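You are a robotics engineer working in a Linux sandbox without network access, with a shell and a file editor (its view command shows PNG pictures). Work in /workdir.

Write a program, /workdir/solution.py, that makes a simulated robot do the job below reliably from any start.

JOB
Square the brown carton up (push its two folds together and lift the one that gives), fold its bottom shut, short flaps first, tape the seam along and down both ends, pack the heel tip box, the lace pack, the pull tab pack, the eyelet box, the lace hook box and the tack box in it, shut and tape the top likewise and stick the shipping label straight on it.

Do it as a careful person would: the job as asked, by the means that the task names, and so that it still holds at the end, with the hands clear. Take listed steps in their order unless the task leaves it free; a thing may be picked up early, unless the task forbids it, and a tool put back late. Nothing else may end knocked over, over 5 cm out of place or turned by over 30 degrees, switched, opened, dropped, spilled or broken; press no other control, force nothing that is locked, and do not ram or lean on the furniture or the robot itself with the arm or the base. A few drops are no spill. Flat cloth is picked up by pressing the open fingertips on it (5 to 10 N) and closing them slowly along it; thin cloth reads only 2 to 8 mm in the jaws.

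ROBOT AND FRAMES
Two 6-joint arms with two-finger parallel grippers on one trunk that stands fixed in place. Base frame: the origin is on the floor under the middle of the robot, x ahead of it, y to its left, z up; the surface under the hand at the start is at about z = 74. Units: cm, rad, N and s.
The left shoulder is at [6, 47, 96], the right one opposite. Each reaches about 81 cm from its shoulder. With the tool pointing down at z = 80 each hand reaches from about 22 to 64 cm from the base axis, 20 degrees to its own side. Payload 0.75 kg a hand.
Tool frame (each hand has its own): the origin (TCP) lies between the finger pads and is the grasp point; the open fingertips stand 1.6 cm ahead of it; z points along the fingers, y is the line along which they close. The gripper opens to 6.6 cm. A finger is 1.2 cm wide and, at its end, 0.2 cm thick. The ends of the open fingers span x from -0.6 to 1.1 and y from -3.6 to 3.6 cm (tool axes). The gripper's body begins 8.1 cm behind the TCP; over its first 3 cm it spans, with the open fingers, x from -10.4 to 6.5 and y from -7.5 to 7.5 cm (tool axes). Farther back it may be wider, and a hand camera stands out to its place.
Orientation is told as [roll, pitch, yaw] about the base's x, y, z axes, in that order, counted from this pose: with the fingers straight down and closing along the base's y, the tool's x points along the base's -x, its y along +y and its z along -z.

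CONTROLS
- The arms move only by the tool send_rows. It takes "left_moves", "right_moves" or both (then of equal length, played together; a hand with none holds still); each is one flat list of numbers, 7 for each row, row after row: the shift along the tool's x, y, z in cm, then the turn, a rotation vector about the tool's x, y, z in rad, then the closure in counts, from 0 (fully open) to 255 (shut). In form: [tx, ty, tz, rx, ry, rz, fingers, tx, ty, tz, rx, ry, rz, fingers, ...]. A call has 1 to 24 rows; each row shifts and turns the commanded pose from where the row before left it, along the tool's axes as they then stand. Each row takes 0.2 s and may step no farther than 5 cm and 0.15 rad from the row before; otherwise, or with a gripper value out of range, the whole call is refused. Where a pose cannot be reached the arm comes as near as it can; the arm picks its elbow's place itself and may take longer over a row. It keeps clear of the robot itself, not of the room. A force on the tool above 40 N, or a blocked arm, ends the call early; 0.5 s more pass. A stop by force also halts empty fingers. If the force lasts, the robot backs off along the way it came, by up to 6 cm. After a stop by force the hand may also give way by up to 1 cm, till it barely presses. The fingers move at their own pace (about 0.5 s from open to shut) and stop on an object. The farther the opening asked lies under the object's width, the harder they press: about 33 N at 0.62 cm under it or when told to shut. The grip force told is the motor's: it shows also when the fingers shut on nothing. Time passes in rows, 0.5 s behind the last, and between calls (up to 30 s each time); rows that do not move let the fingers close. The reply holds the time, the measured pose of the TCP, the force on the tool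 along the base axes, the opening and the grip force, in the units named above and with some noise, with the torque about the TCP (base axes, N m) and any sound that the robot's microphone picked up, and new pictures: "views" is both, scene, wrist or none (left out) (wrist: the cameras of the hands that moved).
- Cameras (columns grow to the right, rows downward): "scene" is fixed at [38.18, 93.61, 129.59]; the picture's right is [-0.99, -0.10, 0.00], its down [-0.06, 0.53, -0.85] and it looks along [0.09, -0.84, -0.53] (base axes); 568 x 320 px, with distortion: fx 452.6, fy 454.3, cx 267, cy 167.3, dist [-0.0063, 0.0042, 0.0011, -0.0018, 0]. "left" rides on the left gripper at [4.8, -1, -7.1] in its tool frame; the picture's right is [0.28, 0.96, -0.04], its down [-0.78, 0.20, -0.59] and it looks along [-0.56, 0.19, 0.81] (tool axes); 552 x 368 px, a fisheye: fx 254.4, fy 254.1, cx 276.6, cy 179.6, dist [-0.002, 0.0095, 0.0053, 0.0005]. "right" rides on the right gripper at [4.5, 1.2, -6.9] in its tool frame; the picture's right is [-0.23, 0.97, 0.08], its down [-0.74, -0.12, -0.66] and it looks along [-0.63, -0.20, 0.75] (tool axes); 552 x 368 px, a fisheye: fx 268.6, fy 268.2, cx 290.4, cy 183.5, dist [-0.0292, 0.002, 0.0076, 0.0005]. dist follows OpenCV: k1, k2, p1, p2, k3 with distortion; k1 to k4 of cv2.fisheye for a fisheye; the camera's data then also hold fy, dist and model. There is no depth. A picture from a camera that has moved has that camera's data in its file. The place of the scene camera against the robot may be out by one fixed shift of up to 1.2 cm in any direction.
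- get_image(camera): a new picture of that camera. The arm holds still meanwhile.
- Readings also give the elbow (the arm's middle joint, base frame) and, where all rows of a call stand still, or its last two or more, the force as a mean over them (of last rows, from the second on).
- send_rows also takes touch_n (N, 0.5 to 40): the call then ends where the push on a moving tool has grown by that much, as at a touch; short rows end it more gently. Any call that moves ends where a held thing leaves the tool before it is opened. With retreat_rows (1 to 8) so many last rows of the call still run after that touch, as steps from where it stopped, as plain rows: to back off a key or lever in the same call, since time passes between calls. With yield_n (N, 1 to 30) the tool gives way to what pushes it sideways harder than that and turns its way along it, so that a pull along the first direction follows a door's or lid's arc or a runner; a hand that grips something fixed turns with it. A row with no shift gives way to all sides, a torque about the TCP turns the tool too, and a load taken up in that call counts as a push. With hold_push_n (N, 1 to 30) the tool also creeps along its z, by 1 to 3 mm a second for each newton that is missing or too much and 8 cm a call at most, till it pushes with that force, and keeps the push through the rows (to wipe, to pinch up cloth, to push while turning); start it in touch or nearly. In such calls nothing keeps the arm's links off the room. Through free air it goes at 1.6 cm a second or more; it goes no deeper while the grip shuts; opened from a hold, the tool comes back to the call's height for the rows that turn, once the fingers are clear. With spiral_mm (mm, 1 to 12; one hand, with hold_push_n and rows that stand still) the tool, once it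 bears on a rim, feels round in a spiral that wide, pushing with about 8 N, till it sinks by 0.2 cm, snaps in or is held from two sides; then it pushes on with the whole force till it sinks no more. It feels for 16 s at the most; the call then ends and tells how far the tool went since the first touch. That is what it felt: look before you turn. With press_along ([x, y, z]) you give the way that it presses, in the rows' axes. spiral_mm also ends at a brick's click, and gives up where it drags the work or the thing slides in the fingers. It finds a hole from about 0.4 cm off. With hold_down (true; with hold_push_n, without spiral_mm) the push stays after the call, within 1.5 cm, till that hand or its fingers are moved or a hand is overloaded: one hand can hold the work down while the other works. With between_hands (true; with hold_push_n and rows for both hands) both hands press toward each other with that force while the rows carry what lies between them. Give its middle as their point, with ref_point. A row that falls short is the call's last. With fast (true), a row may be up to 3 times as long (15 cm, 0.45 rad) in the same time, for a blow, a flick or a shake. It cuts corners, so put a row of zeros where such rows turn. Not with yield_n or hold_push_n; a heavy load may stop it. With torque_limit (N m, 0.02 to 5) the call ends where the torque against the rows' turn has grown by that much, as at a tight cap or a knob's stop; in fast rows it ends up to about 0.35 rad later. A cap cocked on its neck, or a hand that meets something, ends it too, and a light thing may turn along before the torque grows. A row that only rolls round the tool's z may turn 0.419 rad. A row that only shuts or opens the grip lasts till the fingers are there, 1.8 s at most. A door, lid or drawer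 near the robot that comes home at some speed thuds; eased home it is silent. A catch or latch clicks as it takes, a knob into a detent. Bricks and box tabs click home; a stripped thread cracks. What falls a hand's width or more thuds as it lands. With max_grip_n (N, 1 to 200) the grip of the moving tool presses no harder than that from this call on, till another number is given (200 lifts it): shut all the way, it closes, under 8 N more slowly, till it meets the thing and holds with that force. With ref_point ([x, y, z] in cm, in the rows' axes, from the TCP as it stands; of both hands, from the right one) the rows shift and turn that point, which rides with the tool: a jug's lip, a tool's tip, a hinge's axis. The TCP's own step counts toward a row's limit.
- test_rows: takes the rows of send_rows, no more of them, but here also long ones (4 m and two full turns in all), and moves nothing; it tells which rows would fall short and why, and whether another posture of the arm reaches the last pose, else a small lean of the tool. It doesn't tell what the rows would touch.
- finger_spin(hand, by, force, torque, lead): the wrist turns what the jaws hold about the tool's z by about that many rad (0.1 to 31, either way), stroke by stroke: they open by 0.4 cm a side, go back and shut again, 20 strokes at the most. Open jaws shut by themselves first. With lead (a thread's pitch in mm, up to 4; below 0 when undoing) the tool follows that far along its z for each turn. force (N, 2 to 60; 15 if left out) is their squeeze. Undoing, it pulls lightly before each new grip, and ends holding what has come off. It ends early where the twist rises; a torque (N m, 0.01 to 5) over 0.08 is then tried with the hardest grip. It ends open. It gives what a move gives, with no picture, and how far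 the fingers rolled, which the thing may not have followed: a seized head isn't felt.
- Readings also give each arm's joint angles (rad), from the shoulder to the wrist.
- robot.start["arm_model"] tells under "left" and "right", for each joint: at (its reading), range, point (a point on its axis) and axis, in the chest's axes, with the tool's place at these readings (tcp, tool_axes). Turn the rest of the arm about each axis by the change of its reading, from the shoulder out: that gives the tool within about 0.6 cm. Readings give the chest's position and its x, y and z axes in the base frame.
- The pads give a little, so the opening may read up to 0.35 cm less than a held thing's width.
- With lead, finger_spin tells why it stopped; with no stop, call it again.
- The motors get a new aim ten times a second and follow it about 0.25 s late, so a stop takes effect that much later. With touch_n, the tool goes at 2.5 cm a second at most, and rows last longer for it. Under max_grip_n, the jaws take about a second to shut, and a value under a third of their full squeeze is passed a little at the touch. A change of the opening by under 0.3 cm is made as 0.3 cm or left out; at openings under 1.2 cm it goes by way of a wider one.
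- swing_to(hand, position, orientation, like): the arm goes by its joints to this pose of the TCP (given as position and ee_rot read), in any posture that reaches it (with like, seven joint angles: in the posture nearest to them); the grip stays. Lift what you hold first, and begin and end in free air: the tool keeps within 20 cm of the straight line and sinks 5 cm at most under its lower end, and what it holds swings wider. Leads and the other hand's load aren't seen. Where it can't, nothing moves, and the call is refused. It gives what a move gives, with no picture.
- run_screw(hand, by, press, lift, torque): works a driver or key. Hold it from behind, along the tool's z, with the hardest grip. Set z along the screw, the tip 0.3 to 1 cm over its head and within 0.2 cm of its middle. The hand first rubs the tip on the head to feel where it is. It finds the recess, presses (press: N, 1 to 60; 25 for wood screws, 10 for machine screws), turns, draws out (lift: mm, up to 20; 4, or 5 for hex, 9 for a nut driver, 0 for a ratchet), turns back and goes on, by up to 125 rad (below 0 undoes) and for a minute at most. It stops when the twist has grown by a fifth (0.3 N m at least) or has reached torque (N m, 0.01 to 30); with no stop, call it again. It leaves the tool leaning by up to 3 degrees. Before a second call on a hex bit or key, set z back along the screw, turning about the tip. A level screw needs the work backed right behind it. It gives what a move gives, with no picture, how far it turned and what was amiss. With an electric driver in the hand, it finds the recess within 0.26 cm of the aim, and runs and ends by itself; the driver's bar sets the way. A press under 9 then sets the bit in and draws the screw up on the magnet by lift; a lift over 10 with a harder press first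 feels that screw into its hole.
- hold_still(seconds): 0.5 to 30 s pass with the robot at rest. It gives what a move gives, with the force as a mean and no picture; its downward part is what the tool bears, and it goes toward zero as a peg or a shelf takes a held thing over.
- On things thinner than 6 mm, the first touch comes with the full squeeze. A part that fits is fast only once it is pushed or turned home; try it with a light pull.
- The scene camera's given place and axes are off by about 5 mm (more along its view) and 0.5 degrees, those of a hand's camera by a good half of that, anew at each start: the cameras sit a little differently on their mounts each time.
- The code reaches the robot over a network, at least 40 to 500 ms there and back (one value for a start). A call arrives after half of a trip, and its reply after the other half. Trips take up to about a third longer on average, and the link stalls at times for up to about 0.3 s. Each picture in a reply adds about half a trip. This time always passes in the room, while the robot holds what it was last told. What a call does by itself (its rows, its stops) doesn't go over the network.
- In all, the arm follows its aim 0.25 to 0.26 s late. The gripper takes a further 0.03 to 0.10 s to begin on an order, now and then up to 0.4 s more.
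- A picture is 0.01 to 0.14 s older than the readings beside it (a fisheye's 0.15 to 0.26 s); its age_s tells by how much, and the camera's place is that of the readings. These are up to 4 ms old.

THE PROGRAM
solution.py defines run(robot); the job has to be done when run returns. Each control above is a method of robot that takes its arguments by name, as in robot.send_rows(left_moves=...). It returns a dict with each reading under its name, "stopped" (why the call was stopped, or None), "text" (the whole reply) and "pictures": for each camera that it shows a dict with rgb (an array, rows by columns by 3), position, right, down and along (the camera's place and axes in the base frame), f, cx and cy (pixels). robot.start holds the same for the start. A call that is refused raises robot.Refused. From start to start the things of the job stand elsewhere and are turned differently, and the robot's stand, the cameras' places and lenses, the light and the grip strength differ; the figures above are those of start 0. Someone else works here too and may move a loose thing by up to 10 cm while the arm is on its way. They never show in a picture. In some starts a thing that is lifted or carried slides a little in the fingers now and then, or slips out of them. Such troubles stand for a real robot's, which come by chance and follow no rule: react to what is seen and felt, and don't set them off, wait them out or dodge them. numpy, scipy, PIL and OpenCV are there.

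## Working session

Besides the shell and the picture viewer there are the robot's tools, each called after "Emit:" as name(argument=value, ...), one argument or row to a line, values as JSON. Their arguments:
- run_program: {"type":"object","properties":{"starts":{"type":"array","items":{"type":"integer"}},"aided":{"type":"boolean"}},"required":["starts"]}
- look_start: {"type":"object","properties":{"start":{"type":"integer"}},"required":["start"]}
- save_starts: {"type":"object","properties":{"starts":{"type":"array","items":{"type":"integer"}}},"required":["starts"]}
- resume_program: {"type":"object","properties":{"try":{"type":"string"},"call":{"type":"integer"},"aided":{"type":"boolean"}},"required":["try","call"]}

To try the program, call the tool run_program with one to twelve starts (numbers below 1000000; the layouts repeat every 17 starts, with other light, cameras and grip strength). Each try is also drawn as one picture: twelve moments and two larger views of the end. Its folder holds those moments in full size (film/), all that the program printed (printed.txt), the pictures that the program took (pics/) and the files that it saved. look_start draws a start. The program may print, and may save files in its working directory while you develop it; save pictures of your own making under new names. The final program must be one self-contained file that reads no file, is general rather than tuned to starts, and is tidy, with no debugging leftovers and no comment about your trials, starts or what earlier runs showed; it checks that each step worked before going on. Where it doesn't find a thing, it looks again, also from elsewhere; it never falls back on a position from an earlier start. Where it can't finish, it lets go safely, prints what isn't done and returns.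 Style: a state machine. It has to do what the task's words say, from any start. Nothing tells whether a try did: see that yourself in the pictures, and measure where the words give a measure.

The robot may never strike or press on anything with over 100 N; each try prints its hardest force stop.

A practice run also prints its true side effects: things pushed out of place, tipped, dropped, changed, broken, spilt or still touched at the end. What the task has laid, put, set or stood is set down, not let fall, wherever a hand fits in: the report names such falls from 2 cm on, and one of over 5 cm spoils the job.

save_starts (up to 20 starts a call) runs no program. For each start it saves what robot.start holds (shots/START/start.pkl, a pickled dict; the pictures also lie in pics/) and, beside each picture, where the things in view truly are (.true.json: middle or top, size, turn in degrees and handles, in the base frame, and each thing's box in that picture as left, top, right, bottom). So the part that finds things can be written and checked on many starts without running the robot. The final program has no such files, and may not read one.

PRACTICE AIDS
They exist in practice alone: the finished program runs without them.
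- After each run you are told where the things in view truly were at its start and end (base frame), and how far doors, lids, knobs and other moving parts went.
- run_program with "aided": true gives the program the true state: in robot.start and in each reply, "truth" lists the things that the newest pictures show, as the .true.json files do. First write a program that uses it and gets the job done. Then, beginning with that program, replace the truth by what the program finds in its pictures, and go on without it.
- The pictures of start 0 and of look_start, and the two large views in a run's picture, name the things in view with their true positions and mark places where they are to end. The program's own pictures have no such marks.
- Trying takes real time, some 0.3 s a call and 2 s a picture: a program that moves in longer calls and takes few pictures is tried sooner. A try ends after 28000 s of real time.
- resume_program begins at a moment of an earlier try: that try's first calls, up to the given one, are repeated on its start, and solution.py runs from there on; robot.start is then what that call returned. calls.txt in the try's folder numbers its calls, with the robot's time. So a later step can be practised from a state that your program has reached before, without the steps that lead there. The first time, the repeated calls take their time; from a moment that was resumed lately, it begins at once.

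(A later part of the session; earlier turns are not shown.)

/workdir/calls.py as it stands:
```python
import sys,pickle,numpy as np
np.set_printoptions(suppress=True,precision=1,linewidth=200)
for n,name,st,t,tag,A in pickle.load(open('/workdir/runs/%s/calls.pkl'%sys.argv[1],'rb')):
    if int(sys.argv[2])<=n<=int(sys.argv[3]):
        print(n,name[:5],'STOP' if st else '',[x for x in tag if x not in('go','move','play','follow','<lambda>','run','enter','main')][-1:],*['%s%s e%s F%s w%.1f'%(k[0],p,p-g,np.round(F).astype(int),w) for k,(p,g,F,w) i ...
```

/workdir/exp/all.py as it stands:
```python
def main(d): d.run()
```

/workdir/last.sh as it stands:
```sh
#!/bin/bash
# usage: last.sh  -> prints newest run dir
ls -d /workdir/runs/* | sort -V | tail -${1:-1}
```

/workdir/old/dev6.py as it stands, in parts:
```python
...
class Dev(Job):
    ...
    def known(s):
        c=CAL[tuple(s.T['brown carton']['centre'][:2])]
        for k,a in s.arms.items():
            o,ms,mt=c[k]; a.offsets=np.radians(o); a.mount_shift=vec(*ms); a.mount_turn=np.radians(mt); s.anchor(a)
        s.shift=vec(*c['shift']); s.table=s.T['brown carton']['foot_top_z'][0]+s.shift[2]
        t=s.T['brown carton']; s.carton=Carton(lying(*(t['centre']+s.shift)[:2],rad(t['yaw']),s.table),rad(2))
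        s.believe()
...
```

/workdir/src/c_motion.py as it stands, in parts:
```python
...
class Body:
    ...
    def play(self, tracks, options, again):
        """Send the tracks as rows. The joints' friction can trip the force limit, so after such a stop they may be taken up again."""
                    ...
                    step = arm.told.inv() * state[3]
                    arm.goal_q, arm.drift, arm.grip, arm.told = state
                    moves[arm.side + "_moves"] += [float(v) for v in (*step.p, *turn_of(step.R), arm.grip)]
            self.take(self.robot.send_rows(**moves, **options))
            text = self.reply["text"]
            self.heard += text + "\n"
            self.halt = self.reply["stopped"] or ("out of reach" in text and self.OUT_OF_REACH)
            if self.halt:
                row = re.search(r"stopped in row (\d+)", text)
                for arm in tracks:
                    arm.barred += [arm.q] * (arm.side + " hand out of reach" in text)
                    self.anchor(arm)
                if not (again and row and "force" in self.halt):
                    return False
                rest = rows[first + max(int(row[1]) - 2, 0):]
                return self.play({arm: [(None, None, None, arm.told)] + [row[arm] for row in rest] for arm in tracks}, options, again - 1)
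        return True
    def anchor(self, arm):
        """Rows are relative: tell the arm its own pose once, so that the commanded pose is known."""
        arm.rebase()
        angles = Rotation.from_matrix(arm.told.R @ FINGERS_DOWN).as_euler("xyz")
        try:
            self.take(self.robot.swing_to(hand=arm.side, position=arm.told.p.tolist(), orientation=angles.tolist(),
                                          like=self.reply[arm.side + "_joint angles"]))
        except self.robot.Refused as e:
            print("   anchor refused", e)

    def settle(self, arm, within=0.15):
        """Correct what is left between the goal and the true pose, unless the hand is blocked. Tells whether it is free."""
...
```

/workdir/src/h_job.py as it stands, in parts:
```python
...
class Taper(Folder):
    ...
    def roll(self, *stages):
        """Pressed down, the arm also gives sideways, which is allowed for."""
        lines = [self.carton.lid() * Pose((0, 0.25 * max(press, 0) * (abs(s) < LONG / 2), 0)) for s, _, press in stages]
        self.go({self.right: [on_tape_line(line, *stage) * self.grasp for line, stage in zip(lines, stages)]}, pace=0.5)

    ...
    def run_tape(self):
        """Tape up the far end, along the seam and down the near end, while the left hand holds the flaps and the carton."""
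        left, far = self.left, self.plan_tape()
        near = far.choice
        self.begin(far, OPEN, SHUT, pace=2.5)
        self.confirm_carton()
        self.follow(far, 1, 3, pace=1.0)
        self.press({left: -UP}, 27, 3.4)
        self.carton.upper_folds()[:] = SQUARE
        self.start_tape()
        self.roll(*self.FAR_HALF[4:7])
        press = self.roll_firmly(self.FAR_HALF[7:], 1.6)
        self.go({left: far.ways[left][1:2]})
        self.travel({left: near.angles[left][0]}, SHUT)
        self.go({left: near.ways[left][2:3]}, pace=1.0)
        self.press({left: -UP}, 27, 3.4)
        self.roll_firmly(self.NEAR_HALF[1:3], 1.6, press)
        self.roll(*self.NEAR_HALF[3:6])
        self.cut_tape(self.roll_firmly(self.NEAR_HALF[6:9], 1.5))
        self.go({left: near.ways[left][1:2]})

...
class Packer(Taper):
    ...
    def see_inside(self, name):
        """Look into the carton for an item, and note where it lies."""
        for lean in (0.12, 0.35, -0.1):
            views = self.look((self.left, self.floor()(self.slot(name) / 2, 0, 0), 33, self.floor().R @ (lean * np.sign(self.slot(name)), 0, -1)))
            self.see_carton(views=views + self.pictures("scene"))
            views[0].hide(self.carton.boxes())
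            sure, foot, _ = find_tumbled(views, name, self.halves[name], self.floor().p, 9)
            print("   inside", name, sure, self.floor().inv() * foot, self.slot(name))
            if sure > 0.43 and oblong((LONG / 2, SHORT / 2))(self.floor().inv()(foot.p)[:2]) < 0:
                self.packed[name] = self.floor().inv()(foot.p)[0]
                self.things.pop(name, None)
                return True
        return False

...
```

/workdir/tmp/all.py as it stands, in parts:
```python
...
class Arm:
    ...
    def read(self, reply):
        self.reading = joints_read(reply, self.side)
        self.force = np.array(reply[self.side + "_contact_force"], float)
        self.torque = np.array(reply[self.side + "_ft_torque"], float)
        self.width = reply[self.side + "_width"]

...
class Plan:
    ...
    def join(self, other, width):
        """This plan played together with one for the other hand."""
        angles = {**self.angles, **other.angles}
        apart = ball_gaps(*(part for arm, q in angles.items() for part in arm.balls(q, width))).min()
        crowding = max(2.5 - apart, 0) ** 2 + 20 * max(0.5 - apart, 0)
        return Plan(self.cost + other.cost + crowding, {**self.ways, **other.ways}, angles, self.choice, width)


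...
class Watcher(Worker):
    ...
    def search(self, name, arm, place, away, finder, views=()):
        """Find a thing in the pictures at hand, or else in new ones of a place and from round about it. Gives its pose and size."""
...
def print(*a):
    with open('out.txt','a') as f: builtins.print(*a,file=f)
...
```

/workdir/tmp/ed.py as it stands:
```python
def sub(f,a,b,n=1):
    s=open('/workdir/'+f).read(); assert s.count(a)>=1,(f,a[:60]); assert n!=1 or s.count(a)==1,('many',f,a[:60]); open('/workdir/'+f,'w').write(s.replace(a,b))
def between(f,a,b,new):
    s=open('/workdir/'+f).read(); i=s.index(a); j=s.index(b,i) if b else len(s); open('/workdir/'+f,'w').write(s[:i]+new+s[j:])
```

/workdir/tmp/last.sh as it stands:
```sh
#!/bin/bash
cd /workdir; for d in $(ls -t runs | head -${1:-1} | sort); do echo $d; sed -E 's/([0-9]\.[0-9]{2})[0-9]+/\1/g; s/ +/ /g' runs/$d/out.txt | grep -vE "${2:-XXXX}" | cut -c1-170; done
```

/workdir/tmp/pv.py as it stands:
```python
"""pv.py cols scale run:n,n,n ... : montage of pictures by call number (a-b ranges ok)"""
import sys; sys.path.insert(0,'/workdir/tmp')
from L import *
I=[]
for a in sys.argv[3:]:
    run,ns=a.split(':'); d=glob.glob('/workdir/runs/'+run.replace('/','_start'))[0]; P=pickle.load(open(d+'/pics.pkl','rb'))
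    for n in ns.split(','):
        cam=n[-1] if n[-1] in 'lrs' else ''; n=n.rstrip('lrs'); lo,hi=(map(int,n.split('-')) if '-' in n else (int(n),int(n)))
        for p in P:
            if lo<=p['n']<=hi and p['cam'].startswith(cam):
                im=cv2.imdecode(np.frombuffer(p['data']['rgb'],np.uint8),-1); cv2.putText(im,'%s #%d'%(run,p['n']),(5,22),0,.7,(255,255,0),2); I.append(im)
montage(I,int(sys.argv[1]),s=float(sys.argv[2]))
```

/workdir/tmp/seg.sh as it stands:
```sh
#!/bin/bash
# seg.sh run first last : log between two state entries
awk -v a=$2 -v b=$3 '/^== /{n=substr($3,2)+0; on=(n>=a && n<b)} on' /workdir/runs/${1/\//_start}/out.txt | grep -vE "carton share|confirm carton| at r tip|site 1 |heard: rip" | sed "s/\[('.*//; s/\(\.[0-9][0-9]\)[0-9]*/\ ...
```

Emit:
resume_program(
  try="098_start315",
  call=446,
  aided=true,
)

```text
start 315: the program ran to its end; ended at 1248 s after 70 calls; force stops 0; side effects: none; picture: runs/104_start315/film.png
truly, at the start (base frame, cm): brown carton middle [48.7, 4.2, 75.1], turned -114.0 degrees; heel tip box middle [55.4, 37.1, 77.3], turned 87.0 degrees; brown carton inside top [44.6, 6.0, 83.8], turned -114.0 degrees; lace pack middle [63.2, 42.3, 76.7], turned 118.0 degrees; pull tab pack middle [62.8, 28.6, 76.6], turned 56.0 degrees; eyelet box middle [54.2, 25.3, 77.0], turned 92.0 degrees; lace hook box middle [48.9, 31.9, 77.0], turned 143.0 degrees; tack box middle [69.3, 35.2, 76.9], turned -46.0 degrees; shipping label middle [63.6, -45.3, 82.4], turned -127.0 degrees; brown carton back bottom flap middle [33.1, -7.4, 76.1], turned to 0.0 degrees (shut 90.0, open 0.0); brown carton right bottom flap middle [32.0, -10.8, 75.4], turned to -0.0 degrees (shut 90.0, open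 0.0); brown carton back wall middle [41.6, -11.3, 76.1], turned to 178.0 degrees (shut 90.0, open 0.0); brown carton front bottom flap middle [40.1, 8.1, 75.1], turned to 0.0 degrees (shut 90.0, open 0.0); brown carton left bottom flap middle [41.9, 11.1, 75.8], turned to 0.0 degrees (shut 90.0, open 0.0); brown carton left wall middle [50.1, 7.4, 75.8], turned to 2.0 degrees (shut 90.0, open 0.0); brown carton back top flap middle [50.2, -15.2, 76.1], turned to 0.0 degrees (shut 90.0, open 0.0)
truly, at the end (base frame, cm): brown carton middle [44.0, -1.1, 80.1], turned -29.0 degrees; shipping label middle [63.6, -45.3, 82.4], turned -127.0 degrees; brown carton right top flap middle [46.9, -12.7, 84.8], turned to 90.0 degrees (shut 90.0, open 0.0); brown carton left top flap middle [33.1, -5.0, 84.8], turned to 90.0 degrees (shut 90.0, open 0.0); brown carton left wall middle [29.3, -3.0, 80.1], turned to 88.6 degrees (shut 90.0, open 0.0); brown carton right wall middle [50.7, -14.7, 80.1], turned to 88.6 degrees (shut 90.0, open 0.0); brown carton back top flap middle [38.1, -12.8, 85.2], turned to 90.2 degrees (shut 90.0, open 0.0); red tape gun middle [38.4, -36.2, 77.8], turned 24.0 degrees; brown carton front top flap middle [41.9, -4.9, 85.2], turned to 90.3 degrees (shut 90.0, open 0.0); brown carton back wall middle [36.0, -16.6, 80.1], turned to 91.4 degrees (shut 90.0, open 0.0); label feeder middle [65.6, -46.9, 78.7], turned -127.0 degrees; carton leaflet middle [84.6, -10.9, 88.2], turned -115.0 degrees
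truly, parts that move: brown carton back bottom flap turns from 90 (shut) to 0 (open) degrees: 0 at the start, 0 to 90 on the way, 90 at the end; brown carton right bottom flap turns from 90 (shut) to 0 (open) degrees: -0 at the start, -0 to 89.7 on the way, 89.7 at the end; brown carton back wall turns from 90 (shut) to 0 (open) degrees: 178 at the start, 91.4 to 178 on the way, 91.4 at the end; brown carton front bottom flap turns from 90 (shut) to 0 (open) degrees: 0 at the start, 0 to 90 on the way, 90 at the end; brown carton left bottom flap turns from 90 (shut) to 0 (open) degrees: 0 at the start, 0 to 0 on the way, 0 at the end; brown carton left wall turns from 90 (shut) to 0 (open) degrees: 2 at the start, 2 to 88.6 on the way, 88.6 at the end; brown carton back top flap turns from 90 (shut) to 0 (open) degrees: 0 at the start, 0 to 90.3 on the way, 90.2 at the end; brown carton front top flap turns from 90 (shut) to 0 (open) degrees: 52.7 at the start, 52.7 to 90.3 on the way, 90.3 at the end
```

Emit:
resume_program(
  try="098_start315",
  call=149,
  aided=true,
)

```text
start 315: the program ran to its end; ended at 517 s after 69 calls; force stops 1, the hardest at 40 N; side effects: none; picture: runs/105_start315/film.png
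truly, at the start (base frame, cm): brown carton middle [48.7, 4.2, 75.1], turned -114.0 degrees; heel tip box middle [55.4, 37.1, 77.3], turned 87.0 degrees; brown carton inside top [44.6, 6.0, 83.8], turned -114.0 degrees; lace pack middle [63.2, 42.3, 76.7], turned 118.0 degrees; pull tab pack middle [62.8, 28.6, 76.6], turned 56.0 degrees; eyelet box middle [54.2, 25.3, 77.0], turned 92.0 degrees; lace hook box middle [48.9, 31.9, 77.0], turned 143.0 degrees; tack box middle [69.3, 35.2, 76.9], turned -46.0 degrees; shipping label middle [63.6, -45.3, 82.4], turned -127.0 degrees; brown carton back bottom flap middle [33.1, -7.4, 76.1], turned to 0.0 degrees (shut 90.0, open 0.0); brown carton right bottom flap middle [32.0, -10.8, 75.4], turned to -0.0 degrees (shut 90.0, open 0.0); brown carton back wall middle [41.6, -11.3, 76.1], turned to 178.0 degrees (shut 90.0, open 0.0); brown carton front bottom flap middle [40.1, 8.1, 75.1], turned to 0.0 degrees (shut 90.0, open 0.0); brown carton left bottom flap middle [41.9, 11.1, 75.8], turned to 0.0 degrees (shut 90.0, open 0.0); brown carton left wall middle [50.1, 7.4, 75.8], turned to 2.0 degrees (shut 90.0, open 0.0); brown carton back top flap middle [50.2, -15.2, 76.1], turned to 0.0 degrees (shut 90.0, open 0.0)
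truly, at the end (base frame, cm): brown carton middle [36.4, -16.6, 88.6], turned -31.0 degrees; heel tip box middle [55.6, 38.5, 77.3], turned 83.0 degrees; brown carton inside top [40.9, -9.2, 93.0], turned -31.0 degrees; lace pack middle [63.7, 43.2, 76.7], turned 114.0 degrees; pull tab pack middle [62.4, 29.6, 76.6], turned 52.0 degrees; eyelet box middle [53.6, 26.8, 77.0], turned 88.0 degrees; lace hook box middle [48.8, 33.7, 77.0], turned 140.0 degrees; tack box middle [69.3, 35.8, 76.9], turned -49.0 degrees; shipping label middle [63.6, -45.3, 82.4], turned -127.0 degrees; brown carton left bottom flap middle [34.2, -5.3, 93.2], turned to 90.0 degrees (shut 90.0, open 0.0); brown carton right bottom flap middle [47.9, -13.2, 93.2], turned to 90.0 degrees (shut 90.0, open 0.0); brown carton right wall middle [51.5, -15.5, 88.6], turned to 88.4 degrees (shut 90.0, open 0.0); brown carton left wall middle [30.6, -3.0, 88.6], turned to 88.4 degrees (shut 90.0, open 0.0); brown carton back bottom flap middle [43.5, -5.7, 93.6], turned to 90.3 degrees (shut 90.0, open 0.0); brown carton front bottom flap middle [38.6, -12.9, 93.6], turned to 90.2 degrees (shut 90.0, open 0.0); brown carton back wall middle [45.7, -1.9, 88.6], turned to 91.6 degrees (shut 90.0, open 0.0)
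truly, parts that move: brown carton back bottom flap turns from 90 (shut) to 0 (open) degrees: 0 at the start, 0 to 90.3 on the way, 90.3 at the end; brown carton right bottom flap turns from 90 (shut) to 0 (open) degrees: -0 at the start, -0.6 to 142.3 on the way, 90 at the end; brown carton back wall turns from 90 (shut) to 0 (open) degrees: 178 at the start, 47.8 to 178 on the way, 91.6 at the end; brown carton front bottom flap turns from 90 (shut) to 0 (open) degrees: 0 at the start, -0.5 to 90.3 on the way, 90.2 at the end; brown carton left bottom flap turns from 90 (shut) to 0 (open) degrees: 0 at the start, -0.6 to 142.1 on the way, 90 at the end; brown carton left wall turns from 90 (shut) to 0 (open) degrees: 2 at the start, 2 to 132.2 on the way, 88.4 at the end; brown carton back top flap turns from 90 (shut) to 0 (open) degrees: 0 at the start, -4 to 1.6 on the way, 0.5 at the end; brown carton left top flap turns from 90 (shut) to 0 (open) degrees: 0 at the start, -0.1 to 0 on the way, -0.1 at the end
```

```bash
cd /workdir && tmp/last.sh 3 | grep -E "==|TXT|wall|FAIL|!!|  tape" | tr '\n' '|' | sed 's/ TXT [0-9]* heard://g; s/==/\n==/g; s/ wall//g; s/press //g; s/given //g'
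```

```text
== tape #402 t1026 real0 cpu0| rip| -20.0 3.9 2.0 [-11.7 0.4 -5.9]| snap, rip| -17.5 3.9 1.9 [-11.6 0.4 -3.5]| rip| -15.0 3.9 1.8 [-11.5 0.3 -0.6]| rip| -11.0 2.0 1.8 [-11.2 -0.5 1. ]| rip| -8.0 2.0 1.8 [-8.9 -0.3 1. ]| rip, rip| 0.0 2.0 1.8 [-0.5 -0.2 1. ]| rip, rip| 6.0 2.0 1.8 [ 5.6 -0.5 1. ]| rip, rip| 11.0 2.4 2.0 [10.5 -0.9 0.8]| rip| rip| rip| 15.2 3.3 1.7 [12. -0.1 -1.3]| rip| 17.3 3.3 1.5 [11.9 -0.2 -3.2]| snap, rip| rip| 19.5 3.7 1.7 [11.6 -0.4 -5.7]| snap|
== stick_label #474 t1178 real249 cpu6|
== tape #446 t1101 real0 cpu0| rip| -20.0 2.8 2.0 [-12.8 -0.1 -5.3]| rip| -17.5 2.8 1.8 [-12.6 0. -2.8]| rip| -15.0 3.7 2.1 [-11.9 -0.4 0.4]| -11.0 2.0 1.7 [-11. -0.6 0.9]| rip| -8.0 2.0 1.7 [-8.5 -0.5 0.9]| rip, rip| 0.0 2.0 1.7 [-0.3 -0.4 0.9]| rip, rip| 6.0 2.4 2.1 [ 5.5 -0.5 0.9]| rip, rip, rip| 11.0 2.4 2.0 [10.9 -0.3 0.8]| 15.2 2.5 1.7 [12.7 -1. 0.4]| 17.3 2.5 1.9 [13. -1.9 0.1]| 19.5 2.5 2.3 [13.3 -2.9 -0.4]| rip, snap|
== stick_label #516 t1248 real232 cpu7|
== tape #149 t363 real0 cpu0| -20.0 2.8 2.0 [-12.8 0.2 -5.8]| rip| -17.5 2.8 2.0 [-12.8 0.5 -3.4]| rip| -15.0 2.8 1.9 [-12.7 0.5 -0.9]| rip| -11.0 2.0 1.8 [-11.3 -0.1 1. ]| rip| -8.0 2.0 1.8 [-8.6 -0.2 1. ]| rip, rip| 0.0 2.0 1.8 [-0.3 -0. 1. ]| rip, rip| 6.0 2.0 1.8 [ 5.4 -0.2 1. ]| rip, rip| 11.0 2.0 1.7 [10.2 0. 0.9]| rip| rip| 15.2 2.7 1.6 [12.5 -0.3 -1.3]| rip| rip| 17.3 3.2 1.7 [12.1 -0.5 -3.6]| 19.5 3.2 1.5 [11.9 -0.2 -5.5]| snap|
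== turn #218 t516 real162 cpu7|
```

```bash
cd /workdir && grep "tape \[" runs/10[345]_*/out.txt; python3 calls.py 104_start315 488 506 r;  python3 tmp/pv.py 3 0.8 104/315:511-516 103/311:473-474; ls runs/104_start315/film
```

```text
runs/103_start311/out.txt:   tape [1.0, 1.0, 1.0]
runs/104_start315/out.txt:   tape [1.0, 1.0, 1.0]
runs/105_start315/out.txt:   tape [1.0, 1.0, 1.0]
488 send_  ['press'] r[ 42.9  -7.7 104.1] e[0.3 0.  1.8] F[14 12  4] w2.2
489 send_  ['press'] r[ 42.9  -7.7 104.1] e[0.3 0.  1.8] F[13 11  5] w2.2
490 send_  ['press'] r[ 42.9  -7.7 104.1] e[0.3 0.  1.8] F[14 11  4] w2.2
491 send_  ['press'] r[ 42.9  -7.7 104.1] e[0.3 0.  1.8] F[13 11  5] w2.2
492 send_  ['press'] r[ 42.9  -7.7 104.1] e[0.3 0.  1.8] F[14 11  4] w2.2
493 send_  ['roll'] r[ 37.7  -4.9 104. ] e[ 0.4 -0.   1.7] F[12 12  5] w2.2
494 send_  ['roll'] r[ 37.7  -5.  104.1] e[0.5 0.  2.2] F[11 12  6] w2.2
495 send_  ['roll'] r[ 31.6  -1.9 104.1] e[0.1 0.  2.1] F[7 9 2] w2.2
496 send_  ['roll'] r[ 24.9   2.3 103.9] e[0.1 0.  0.5] F[ -2 -18  -8] w2.2
497 send_  ['roll'] r[18.6  5.5 98.9] e[ 0.1 -0.1  0.8] F[  4 -19  -4] w2.2
498 send_  ['roll'] r[18.9  5.5 98.7] e[-0.9  0.6  1.4] F[-10  12   7] w2.2
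499 send_  ['roll'] r[19.   5.4 98.7] e[-1.1  0.7  1.7] F[-9 11  8] w2.2
500 send_  ['roll'] r[18.6  6.  98.1] e[-1.6  1.3  3.1] F[-11  10  15] w2.2
501 send_  ['roll'] r[18.1  6.7 97.3] e[-2.   2.   4.5] F[-14  12  22] w2.2
502 send_  ['roll'] r[24.7  2.7 99.7] e[-0.8  0.7  2.5] F[-4 17  2] w2.2
503 send_  ['roll'] r[ 20.8   4.4 104.5] e[ 0.1 -0.1  0.7] F[  2   2 -14] w2.2
504 send_  ['run_tape'] r[ 20.7   4.4 104.6] e[ 0.  -0.   0.7] F[  0   0 -14] w2.2
505 send_  ['arrives'] r[ 39.8 -20.8 104.4] e[ 0.3 -0.   0.1] F[12 13 -2] w2.2
506 send_  ['arrives'] r[ 36.2 -39.1  89.8] e[ 0.3  0.2 -0.1] F[1 2 4] w2.2
00_1101s.png
01_1101s.png
02_1101s.png
03_1101s.png
04_1149s.png
05_1149s.png
06_1212s.png
07_1212s.png
08_1241s.png
09_1241s.png
10_1248s.png
11_1248s.png
```

View /workdir/tmp/m.png

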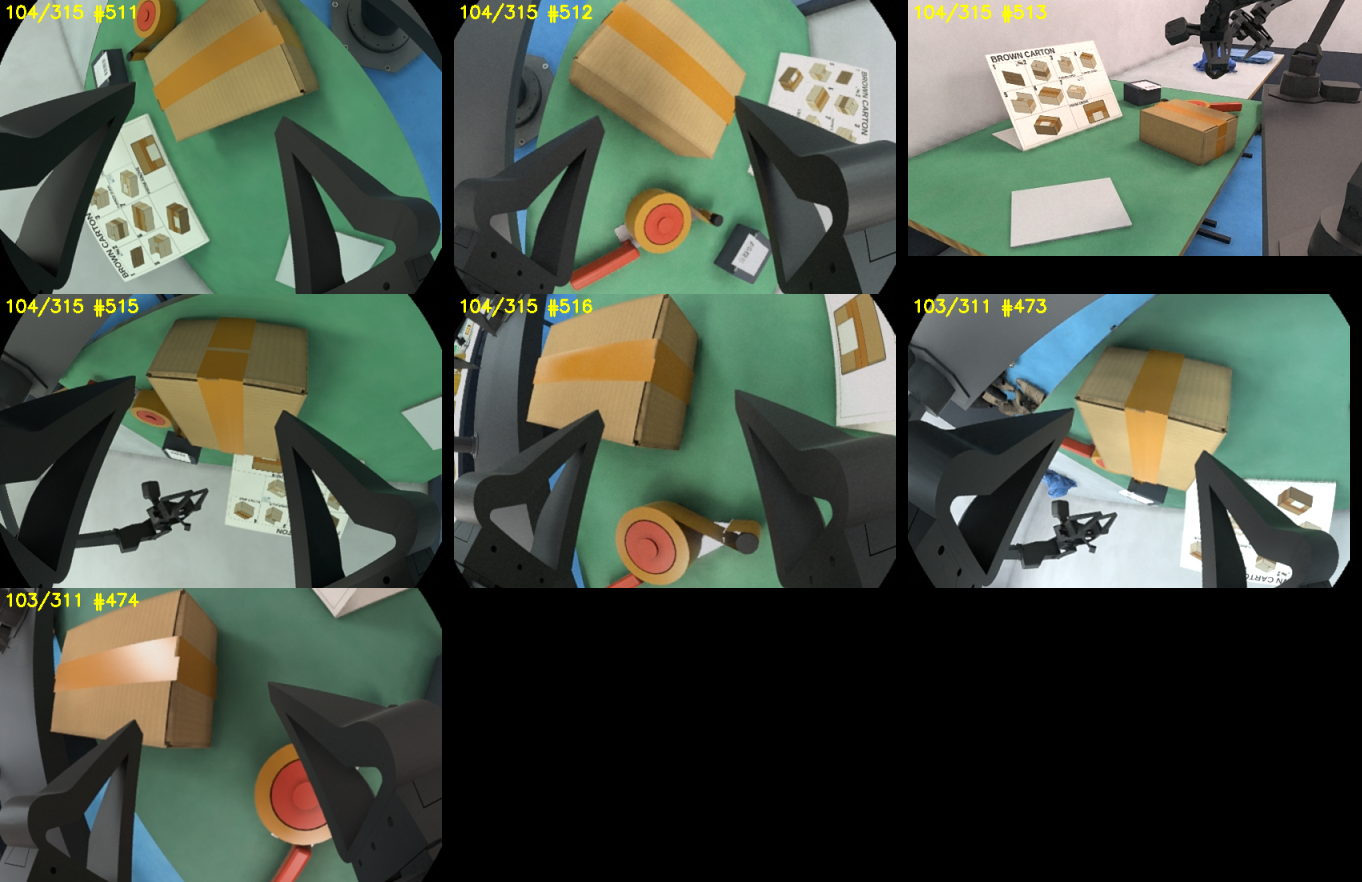

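```bash
cd /workdir/tmp && cat > t5.py <<'E'
import pickle,glob,sys,re,numpy as np
for d in sys.argv[1:]:
  for f in sorted(glob.glob('/workdir/runs/%s_*'%d)):
    C=pickle.load(open(f+'/calls.pkl','rb')); t=''
    W=lambda c:'roll_on_wall' in c[4] or 'roll_firmly' in c[4]
    for i,c in enumerate(C):
        if 'cut_tape' in c[4] and W(C[i-1]):
            j=i-1
            while W(C[j]): j-=1
            ez=lambda c:(c[5]['right'][0]-c[5]['right'][1])[2]
            t+=' | %.1f %.1f %.1f'%(ez(C[j]),ez(C[j+1]),ez(C[i-1]))
    print(f[-3:],t,end='    ')
E
python3 t5.py 098 089 103 104 105
```

```text
306  | -0.1 0.1 -0.1 | -0.1 -0.5 0.1    307  | -0.1 0.1 -0.1 | -0.3 0.0 -0.3    308  | -0.3 -0.1 -0.3 | -0.3 -0.4 -0.1    309  | -0.2 0.0 -0.2 | -0.1 -0.3 0.0    310  | -0.1 0.2 -0.1 | -0.2 -0.3 -0.1    311  | -0.2 -0.1 -0.0 | -0.0 -0.0 0.3 | -0.1 -0.1 0.0    312  | 0.0 -0.4 -0.3 | 0.0 0.0 -0.1    313  | 0.1 0.2 0.2 | -0.1 -0.1 0.1    314  | 0.1 0.3 0.2 | 0.1 0.1 0.2    315  | 0.2 0.1 0.1 | 0.7 1.6 4.6 | -0.3 -0.1 -0.2    316  | 0.1 0.3 0.1 | -0.2 -0.3 -0.1    317  | 0.0 -0.5 -0.2 | 0.1 0.0 0.2    205  | -0.1 0.1 -0.2 | -0.2 0.1 -0.1    206  | -0.2 -0.2 -0.5 | -0.9 -0.6 -0.5    207  | -0.2 0.2 -0.3 | -0.4 -0.5 -0.1    208  | -0.0 0.1 -0.2    210  | 0.1 -0.2 0.1 | -0.3 -0.2 -0.1    212  | -0.3 -0.1 -0.3 | -0.5 -0.5 -0.5 | -0.6 -0.8 -0.7    213  | -0.1 0.1 -0.1 | 0.1 -0.0 0.2    214  | 0.2 -0.0 -0.2 | 0.7 0.6 0.6    215  | -0.0 -0.4 -0.1 | -0.0 -0.2 0.0    217  | -0.3 -0.7 -0.2 | -0.4 -0.4 -0.3    218  | -0.3 -0.1 -0.3 | -0.3 -0.0 -0.2    219     311  | -0.0 0.1 -0.0    315  | 0.8 1.4 4.5    315  | -0.0 0.1 0.1    
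```

```bash
cd /workdir && python3 calls.py 098_start315 316 324 r | cut -c1-90; echo; python3 calls.py 098_start313 439 447 l | cut -c1-90; grep -n "^319\|^ *319" runs/098_start315/calls.txt | cut -c1-300; python3 calls.py 098_start315 76 88 | cut -c1-170;  python3 calls.py 098_start307 84 90 | cut -c1-170
```

```text
317 send_  ['pack_item'] r[ 28.2  -0.  101.5] e[ 0.1 -0.1  0. ] F[1 1 4] w6.6
318 send_  ['pack_item'] r[ 28.2  -0.  101.5] e[ 0.1 -0.1  0. ] F[2 1 4] w6.6
319 send_ STOP ['pack_item'] r[ 28.2  -0.  101.5] e[ 0.1 -0.1  0. ] F[-1  0  1] w6.6
320 swing  ['pack_item'] r[ 28.2  -0.  101.5] e[ 0.1 -0.1  0. ] F[ 0 -1  1] w6.6
321 send_  ['let_go'] r[ 28.2  -0.  101.5] e[ 0.1 -0.1  0. ] F[1 0 0] w6.6
322 send_  ['let_go'] r[ 28.2  -0.  101.5] e[ 0.1 -0.1  0. ] F[ 0 -1  0] w6.6
323 send_  ['let_go'] r[ 28.2  -0.  101.5] e[ 0.1 -0.1  0. ] F[-1  0  1] w6.6
324 send_  ['let_go'] r[ 26.5  -0.3 106.7] e[ 0.2 -0.1  0.8] F[ 1  0 -9] w6.6

439 send_  ['settle'] l[ 32.3   4.5 100.9] e[-0.   0.1 -0.1] F[ 10 -11   1] w6.6
440 send_  ['set_grip'] l[ 32.3   4.5 100.9] e[-0.   0.1 -0.1] F[ 11 -10   1] w6.6
441 send_ STOP ['take_gun'] l[ 32.3   4.5 100.9] e[ 0.   0.2 -0.1] F[-3  5 -4] w6.6
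442 swing  ['take_gun'] l[ 32.3   4.5 100.9] e[ 0.   0.2 -0.1] F[-3  4 -3] w6.6
443 send_  ['let_go'] l[ 32.3   4.5 100.9] e[ 0.   0.2 -0.1] F[-4  4 -3] w6.6
444 send_  ['let_go'] l[ 32.3   6.3 104.3] e[ 0.3  0.  -1. ] F[ 0 -1 -9] w6.6
445 send_  ['let_go'] l[ 32.3   6.3 104.4] e[ 0.3  0.  -0.9] F[-1 -2 -9] w6.6
446 send_  ['let_go'] l[ 32.3   6.3 104.4] e[ 0.3  0.  -0.9] F[ 0 -1 -8] w6.6
447 send_  ['arrives'] l[32.5  4.2 99.9] e[ 0.1  0.1 -1.1] F[3 0 6] w6.6
319:319 738.9 s send_rows
77 send_  ['open_up'] l[37.1 21.2 75.4] e[-0.1  0.1 -0.2] F[2 0 7] w6.6 r[ 42.5 -18.4  76.1] e[ 0.1 -0.   0. ] F[3 2 6] w6.6
78 send_  ['lift_fold'] l[37.1 21.2 75.2] e[-0.1  0.1  0.2] F[-5  6 17] w6.6 r[ 42.5 -18.3  76.2] e[ 0.2 -0.   0.6] F[-2 -2 17] w6.6
79 send_  ['lift_fold'] l[37.3 20.1 75.2] e[ 0. -0. -0.] F[-11  10   9] w6.6 r[ 42.4 -18.4  77.2] e[ 0.1 -0.   0.1] F[13  8 -9] w6.6
80 send_  ['lift_fold'] l[37.5 20.3 75.2] e[ 0.2  0.2 -0. ] F[-10  12  12] w6.6 r[ 42.9 -17.1  78.9] e[ 0.9 -2.2 -0.7] F[  0 -19  -8] w6.6
81 send_  ['lift_fold'] l[37.6 20.4 75.1] e[ 0.3  0.3 -0.1] F[ 2  6 16] w6.6 r[ 42.8 -14.4  86.2] e[ 1.1 -1.4  0.3] F[ -1 -14  -4] w6.6
82 send_ STOP ['open_up'] l[38.5 14.4 75.5] e[ 0.2  2.3 -0.1] F[ 1 -2 -3] w6.6 r[ 42.2 -12.5  92.3] e[ 1.2 -5.2  0.1] F[11  6  5] w6.6
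83 swing  ['open_up'] l[38.5 14.4 75.5] e[-0.  0. -0.] F[ 2  0 -2] w6.6 r[ 42.1 -12.6  92.3] e[ 1.2 -5.3  0.1] F[10  7  6] w6.6
84 swing  ['open_up'] l[38.5 14.4 75.5] e[-0.  0. -0.] F[ 1  0 -2] w6.6 r[ 42.1 -12.6  92.2] e[-0.1 -0.  -0. ] F[-4 -4 -4] w6.6
85 send_  ['open_up'] l[38.7 12.7 75.6] e[ 0.4  0.6 -0. ] F[4 3 6] w6.6 r[41.4 -7.3 93.6] e[0.4 0.1 1.4] F[ -8 -10   9] w6.5
86 send_  ['open_up'] l[35.3 33.9 95. ] e[-0.2  0.  -0.1] F[ 2 -2 -8] w6.6 r[41.3 -7.  93.6] e[0.3 0.3 1.4] F[-1 -2 12] w6.5
87 send_  ['open_up'] l[35.3 34.  95. ] e[-0.2  0.1 -0.1] F[ 2 -1 -9] w6.6 r[39.8  2.6 90.2] e[0.  0.2 0.4] F[-12 -12   2] w6.6
88 hold_  ['square_up'] l[35.3 34.  95. ] e[-0.2  0.1 -0.1] F[  2  -2 -10] w6.6 r[39.8  2.7 90.1] e[0.1 0.2 0.4] F[-9 -9  4] w6.6
84 send_  ['settle'] l[36.5 27.4 75.4] e[ 0. -0.  0.] F[-9  7 10] w6.6 r[ 38.8 -11.5  76.8] e[-0.  -0.2 -0.3] F[-4 -3  3] w6.6
85 send_  ['lift_fold'] l[36.8 27.9 75.4] e[ 0.3  0.4 -0. ] F[-8 11 12] w6.6 r[39.5 -9.8 78.6] e[ 0.9 -2.  -1. ] F[ -1 -20  -8] w6.6
86 send_  ['lift_fold'] l[36.8 27.9 75.4] e[0.3 0.5 0. ] F[ 2  7 11] w6.6 r[39.5 -6.8 86.3] e[ 1.  -1.   0.3] F[  0 -12  -5] w6.6
87 send_ STOP ['open_up'] l[36.9 27.1 75.4] e[-0.3 12.7 -0.3] F[0 2 3] w6.6 r[39.1 -7.  88.1] e[ 0.6 -1.8 -4.2] F[-2 -4  4] w6.6
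88 swing  ['open_up'] l[36.9 27.2 75.4] e[-0.   0.1 -0. ] F[-1  1  0] w6.6 r[39.1 -7.  88. ] e[ 0.6 -1.9 -4.3] F[-2 -3  4] w6.6
89 swing  ['open_up'] l[36.9 27.2 75.4] e[ 0.   0.1 -0. ] F[-2  2 -1] w6.6 r[39.1 -7.1 88. ] e[ 0.1 -0.1 -0. ] F[-2 -4 -3] w6.6
90 send_  ['open_up'] l[37.4 14.6 75.7] e[ 0.2  0.2 -0. ] F[3 0 7] w6.6 r[38.8 -4.7 93.5] e[0.4 0.5 1.2] F[-4 -4  8] w6.6
```

```bash
cd /workdir && cat > tmp/e1.py <<'E'
from ed import *
f='src/c_motion.py'
between(f,'                row = re.search(r"stopped in row','        return True','''                row = re.search(r"stopped in row (\\d+)", text)
                meant = {arm: (arm.goal_q, arm.drift, arm.grip, arm.told) for arm in self.arms.values()}
                for arm in meant:
                    arm.barred += [arm.q] * (arm.side + " hand out of reach" in text)
                    self.anchor(arm)
                if not (again and row and "force" in self.halt):
                    return False
                rest = [{**meant, **row} for row in rows[first + max(int(row[1]) - 2, 0):]]
                return self.play({arm: [(None, None, None, arm.told)] + [row[arm] for row in rest] for arm in meant}, options, again - 1)
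''')
sub(f,'"""Rows are relative: tell the arm its own pose once, so that the commanded pose is known."""','"""Rows are relative, and a stop changes what both arms are told: tell an arm its own pose, so that this is known."""')
sub('src/h_job.py','''        self.roll(*self.NEAR_HALF[3:6])
''','''        self.roll(*self.NEAR_HALF[3:6])
        self.settle(self.right, within=0.4)
''')
E
python3 tmp/e1.py; cd tmp; python3 - <<'E'
import pickle
last=None
for p in pickle.load(open('/workdir/runs/098_start315/pics.pkl','rb')):
    for t in p['truth'] or []:
        if t['name']=='lace hook box' and p['n']<200 and t['centre']!=last: last=t['centre']; print(p['n'],last,p['tag'][-5:])
E
cd ..; tmp/seg.sh 098/315 50 100 | head -20; python3 calls.py 098_start315 522 527 r; grep -B3 -A1 astray runs/098_start316/out.txt runs/098_start307/out.txt | cut -c18-200
```

```text
0 [48.9, 31.9, 77.0] ['_run_module_as_main', '_run_code', '<module>', 'run']
72 [48.8, 33.7, 77.0] ['shift', 'see_carton', 'see_carton', 'look', 'pictures']
== take_stock #52 t108 real93 cpu3
   off [0.07 0.4  0.  ]
   search spares board 0.66 [58.34 33.51 75.65]
   search tape gun 0.86 [ 53.05 -35.14  77.79]
   search shipping label 0.77 [ 64.25 -44.84  82.38]
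   search heel tip box 0.92 [55.11 37.79 75.38]
   search lace pack 0.91 [62.83 43.05 75.39]
   search pull tab pack 0.92 [62.55 29.37 75.33]
   search eyelet box 0.90 [54.   25.96 75.35]
   search lace hook box 0.99 [48.64 32.39 75.65]
   search tack box 0.86 [69.06 36.07 75.34]
== square_up #58 t124 real127 cpu16
   site 14 0.91
   shift to [ 38.9   -0.49 -82.87]
   #58 begin shift cost 0.3 choice 3 ['l', 'r']
   pressed [(18, (1.3)), (21, (0.7))]
   pressed [(2, (1.5)), (19, (1.3))]
       seen  (39.9 -0.5 75.6) yaw -82.8 up 0.00 corner 2.3 [-1  0  0  0]
   #74 begin open_up cost 0.4 choice (-1, (8.0) ['l', 'r']
   pinch -0.01 1.12 2.48
523 send_  ['arrives'] r[ 37.5 -38.6  82.8] e[ 0.4  0.4 -0.1] F[ 3 -1  7] w5.0
525 send_ STOP ['take_gun'] r[ 38.9 -38.   80.1] e[1.8 1.  4.2] F[ 1  0 -2] w5.0
526 swing  ['take_gun'] r[ 38.8 -38.   80. ] e[-0. -0. -0.] F[0 0 0] w5.0
527 send_  ['take_gun'] r[ 37.  -39.   75.8] e[-0.  0. -0.] F[4 0 6] w5.0
/out.txt-   site 32 2.502799625280409
/out.txt-   shift to [ 36.23   2.31 -88.93]
/out.txt-   TXT 243 right hand out of reach, approached as far as the arm can: row 9 (row 9: the arm can't take that pose from this posture; short by 2.4 cm and
/out.txt:   astray right [ 0.32 -0.01  0.26 -1.86 -1.51  2.06]
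/out.txt-   #246 begin shift cost 0.3 choice 133 ['l']

/out.txt-   confirm carton 0.6323529411764706 58
/out.txt-   pressed [(24, np.float64(0.9)), (24, np.float64(1.1))]
/out.txt-   TXT 242 right hand out of reach, approached as far as the arm can: row 12 (row 12: the arm can't take that pose from this posture; short by 1.5 cm a
/out.txt:   astray right [-0.22  0.17  0.01 -0.48 -0.61  0.32]
/out.txt-   carton share 0.80
```

```bash
cd /workdir && for m in black yapf autopep8 pyflakes ruff; do python3 -c "import $m" 2>/dev/null && echo has $m; done; cat src/[a-h]_*.py > tmp/all.py; python3 - <<'E'
import re,ast,collections
s=open('/workdir/tmp/all.py').read()
s='\n'.join(l for l in s.split('\n') if not l.strip().startswith('print("   '))
c=collections.Counter(re.findall(r'[A-Za-z_]\w*',s))
names=set(re.findall(r'def (\w+)',s))|set(re.findall(r'\b([A-Z][A-Z_]+)\b',s))|set(re.findall(r'self\.(\w+)',s))
print('once',[n for n in names if c[n]<2])
L=s.split('\n'); print(len(L),[(w,sum(len(l)>w for l in L)) for w in (120,130,140,150)])
E
grep -n 'print(' tmp/all.py | cut -c1-110
```

```text
once ['__repr__', '__lt__', 'MORPH_CLOSE', '__mul__', 'ZYX', 'MORPH_OPEN', 'HOOKS', '__call__', 'FONT_HERSHEY_SIMPLEX', 'on_level', 'INTER_LINEAR']
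2351 [(120, 150), (130, 70), (140, 23), (150, 9)]
631:            print("   anchor refused", e)
1237:        print("   pressed", [(round(-arm.force @ way), round((arm.goal.p - arm.pose.p) @ way, 1)) for arm
1273:                    print("   astray", arm.side, arm.q - goals[arm])
1353:            print("   search", name, sure, pose.p)
1362:        print("   confirm", name, sure, seen.p - pose.p, yaw_of(seen) - yaw_of(pose))
1376:            print("   carton share %.2f" % fit.share)
1386:            print("   confirm carton", fit.run(5, 3).share, fit.points)
1470:        print("   site", len(tried), least)
1547:        print("   pinch", low, high, squeeze())
1551:        print("   given", squeeze())
1850:        print("   grasp", fit.x, fit.share)
1914:            print("   wall %.1f press %.1f given %.1f" % (s, press, given), (self.carton.lid().inv() * ar
2068:        print("   pack", name, take.choice, _, take.cost, put.cost)
2101:            print("   inside", name, sure, self.floor().inv() * foot, self.slot(name))
2128:        print("   left behind", left_behind)
2169:        print("   label", self.carton.lid().inv() * self.label_laid)
2201:        print("   calibrated", score, fit.share, fit.x[:4], np.degrees(self.left.offsets), np.degrees(sel
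2275:        print("   tape", shares)
2347:        print("Not done: " + self.undone())
2368:        print("%s: %s" % (state.__name__, trouble))
```

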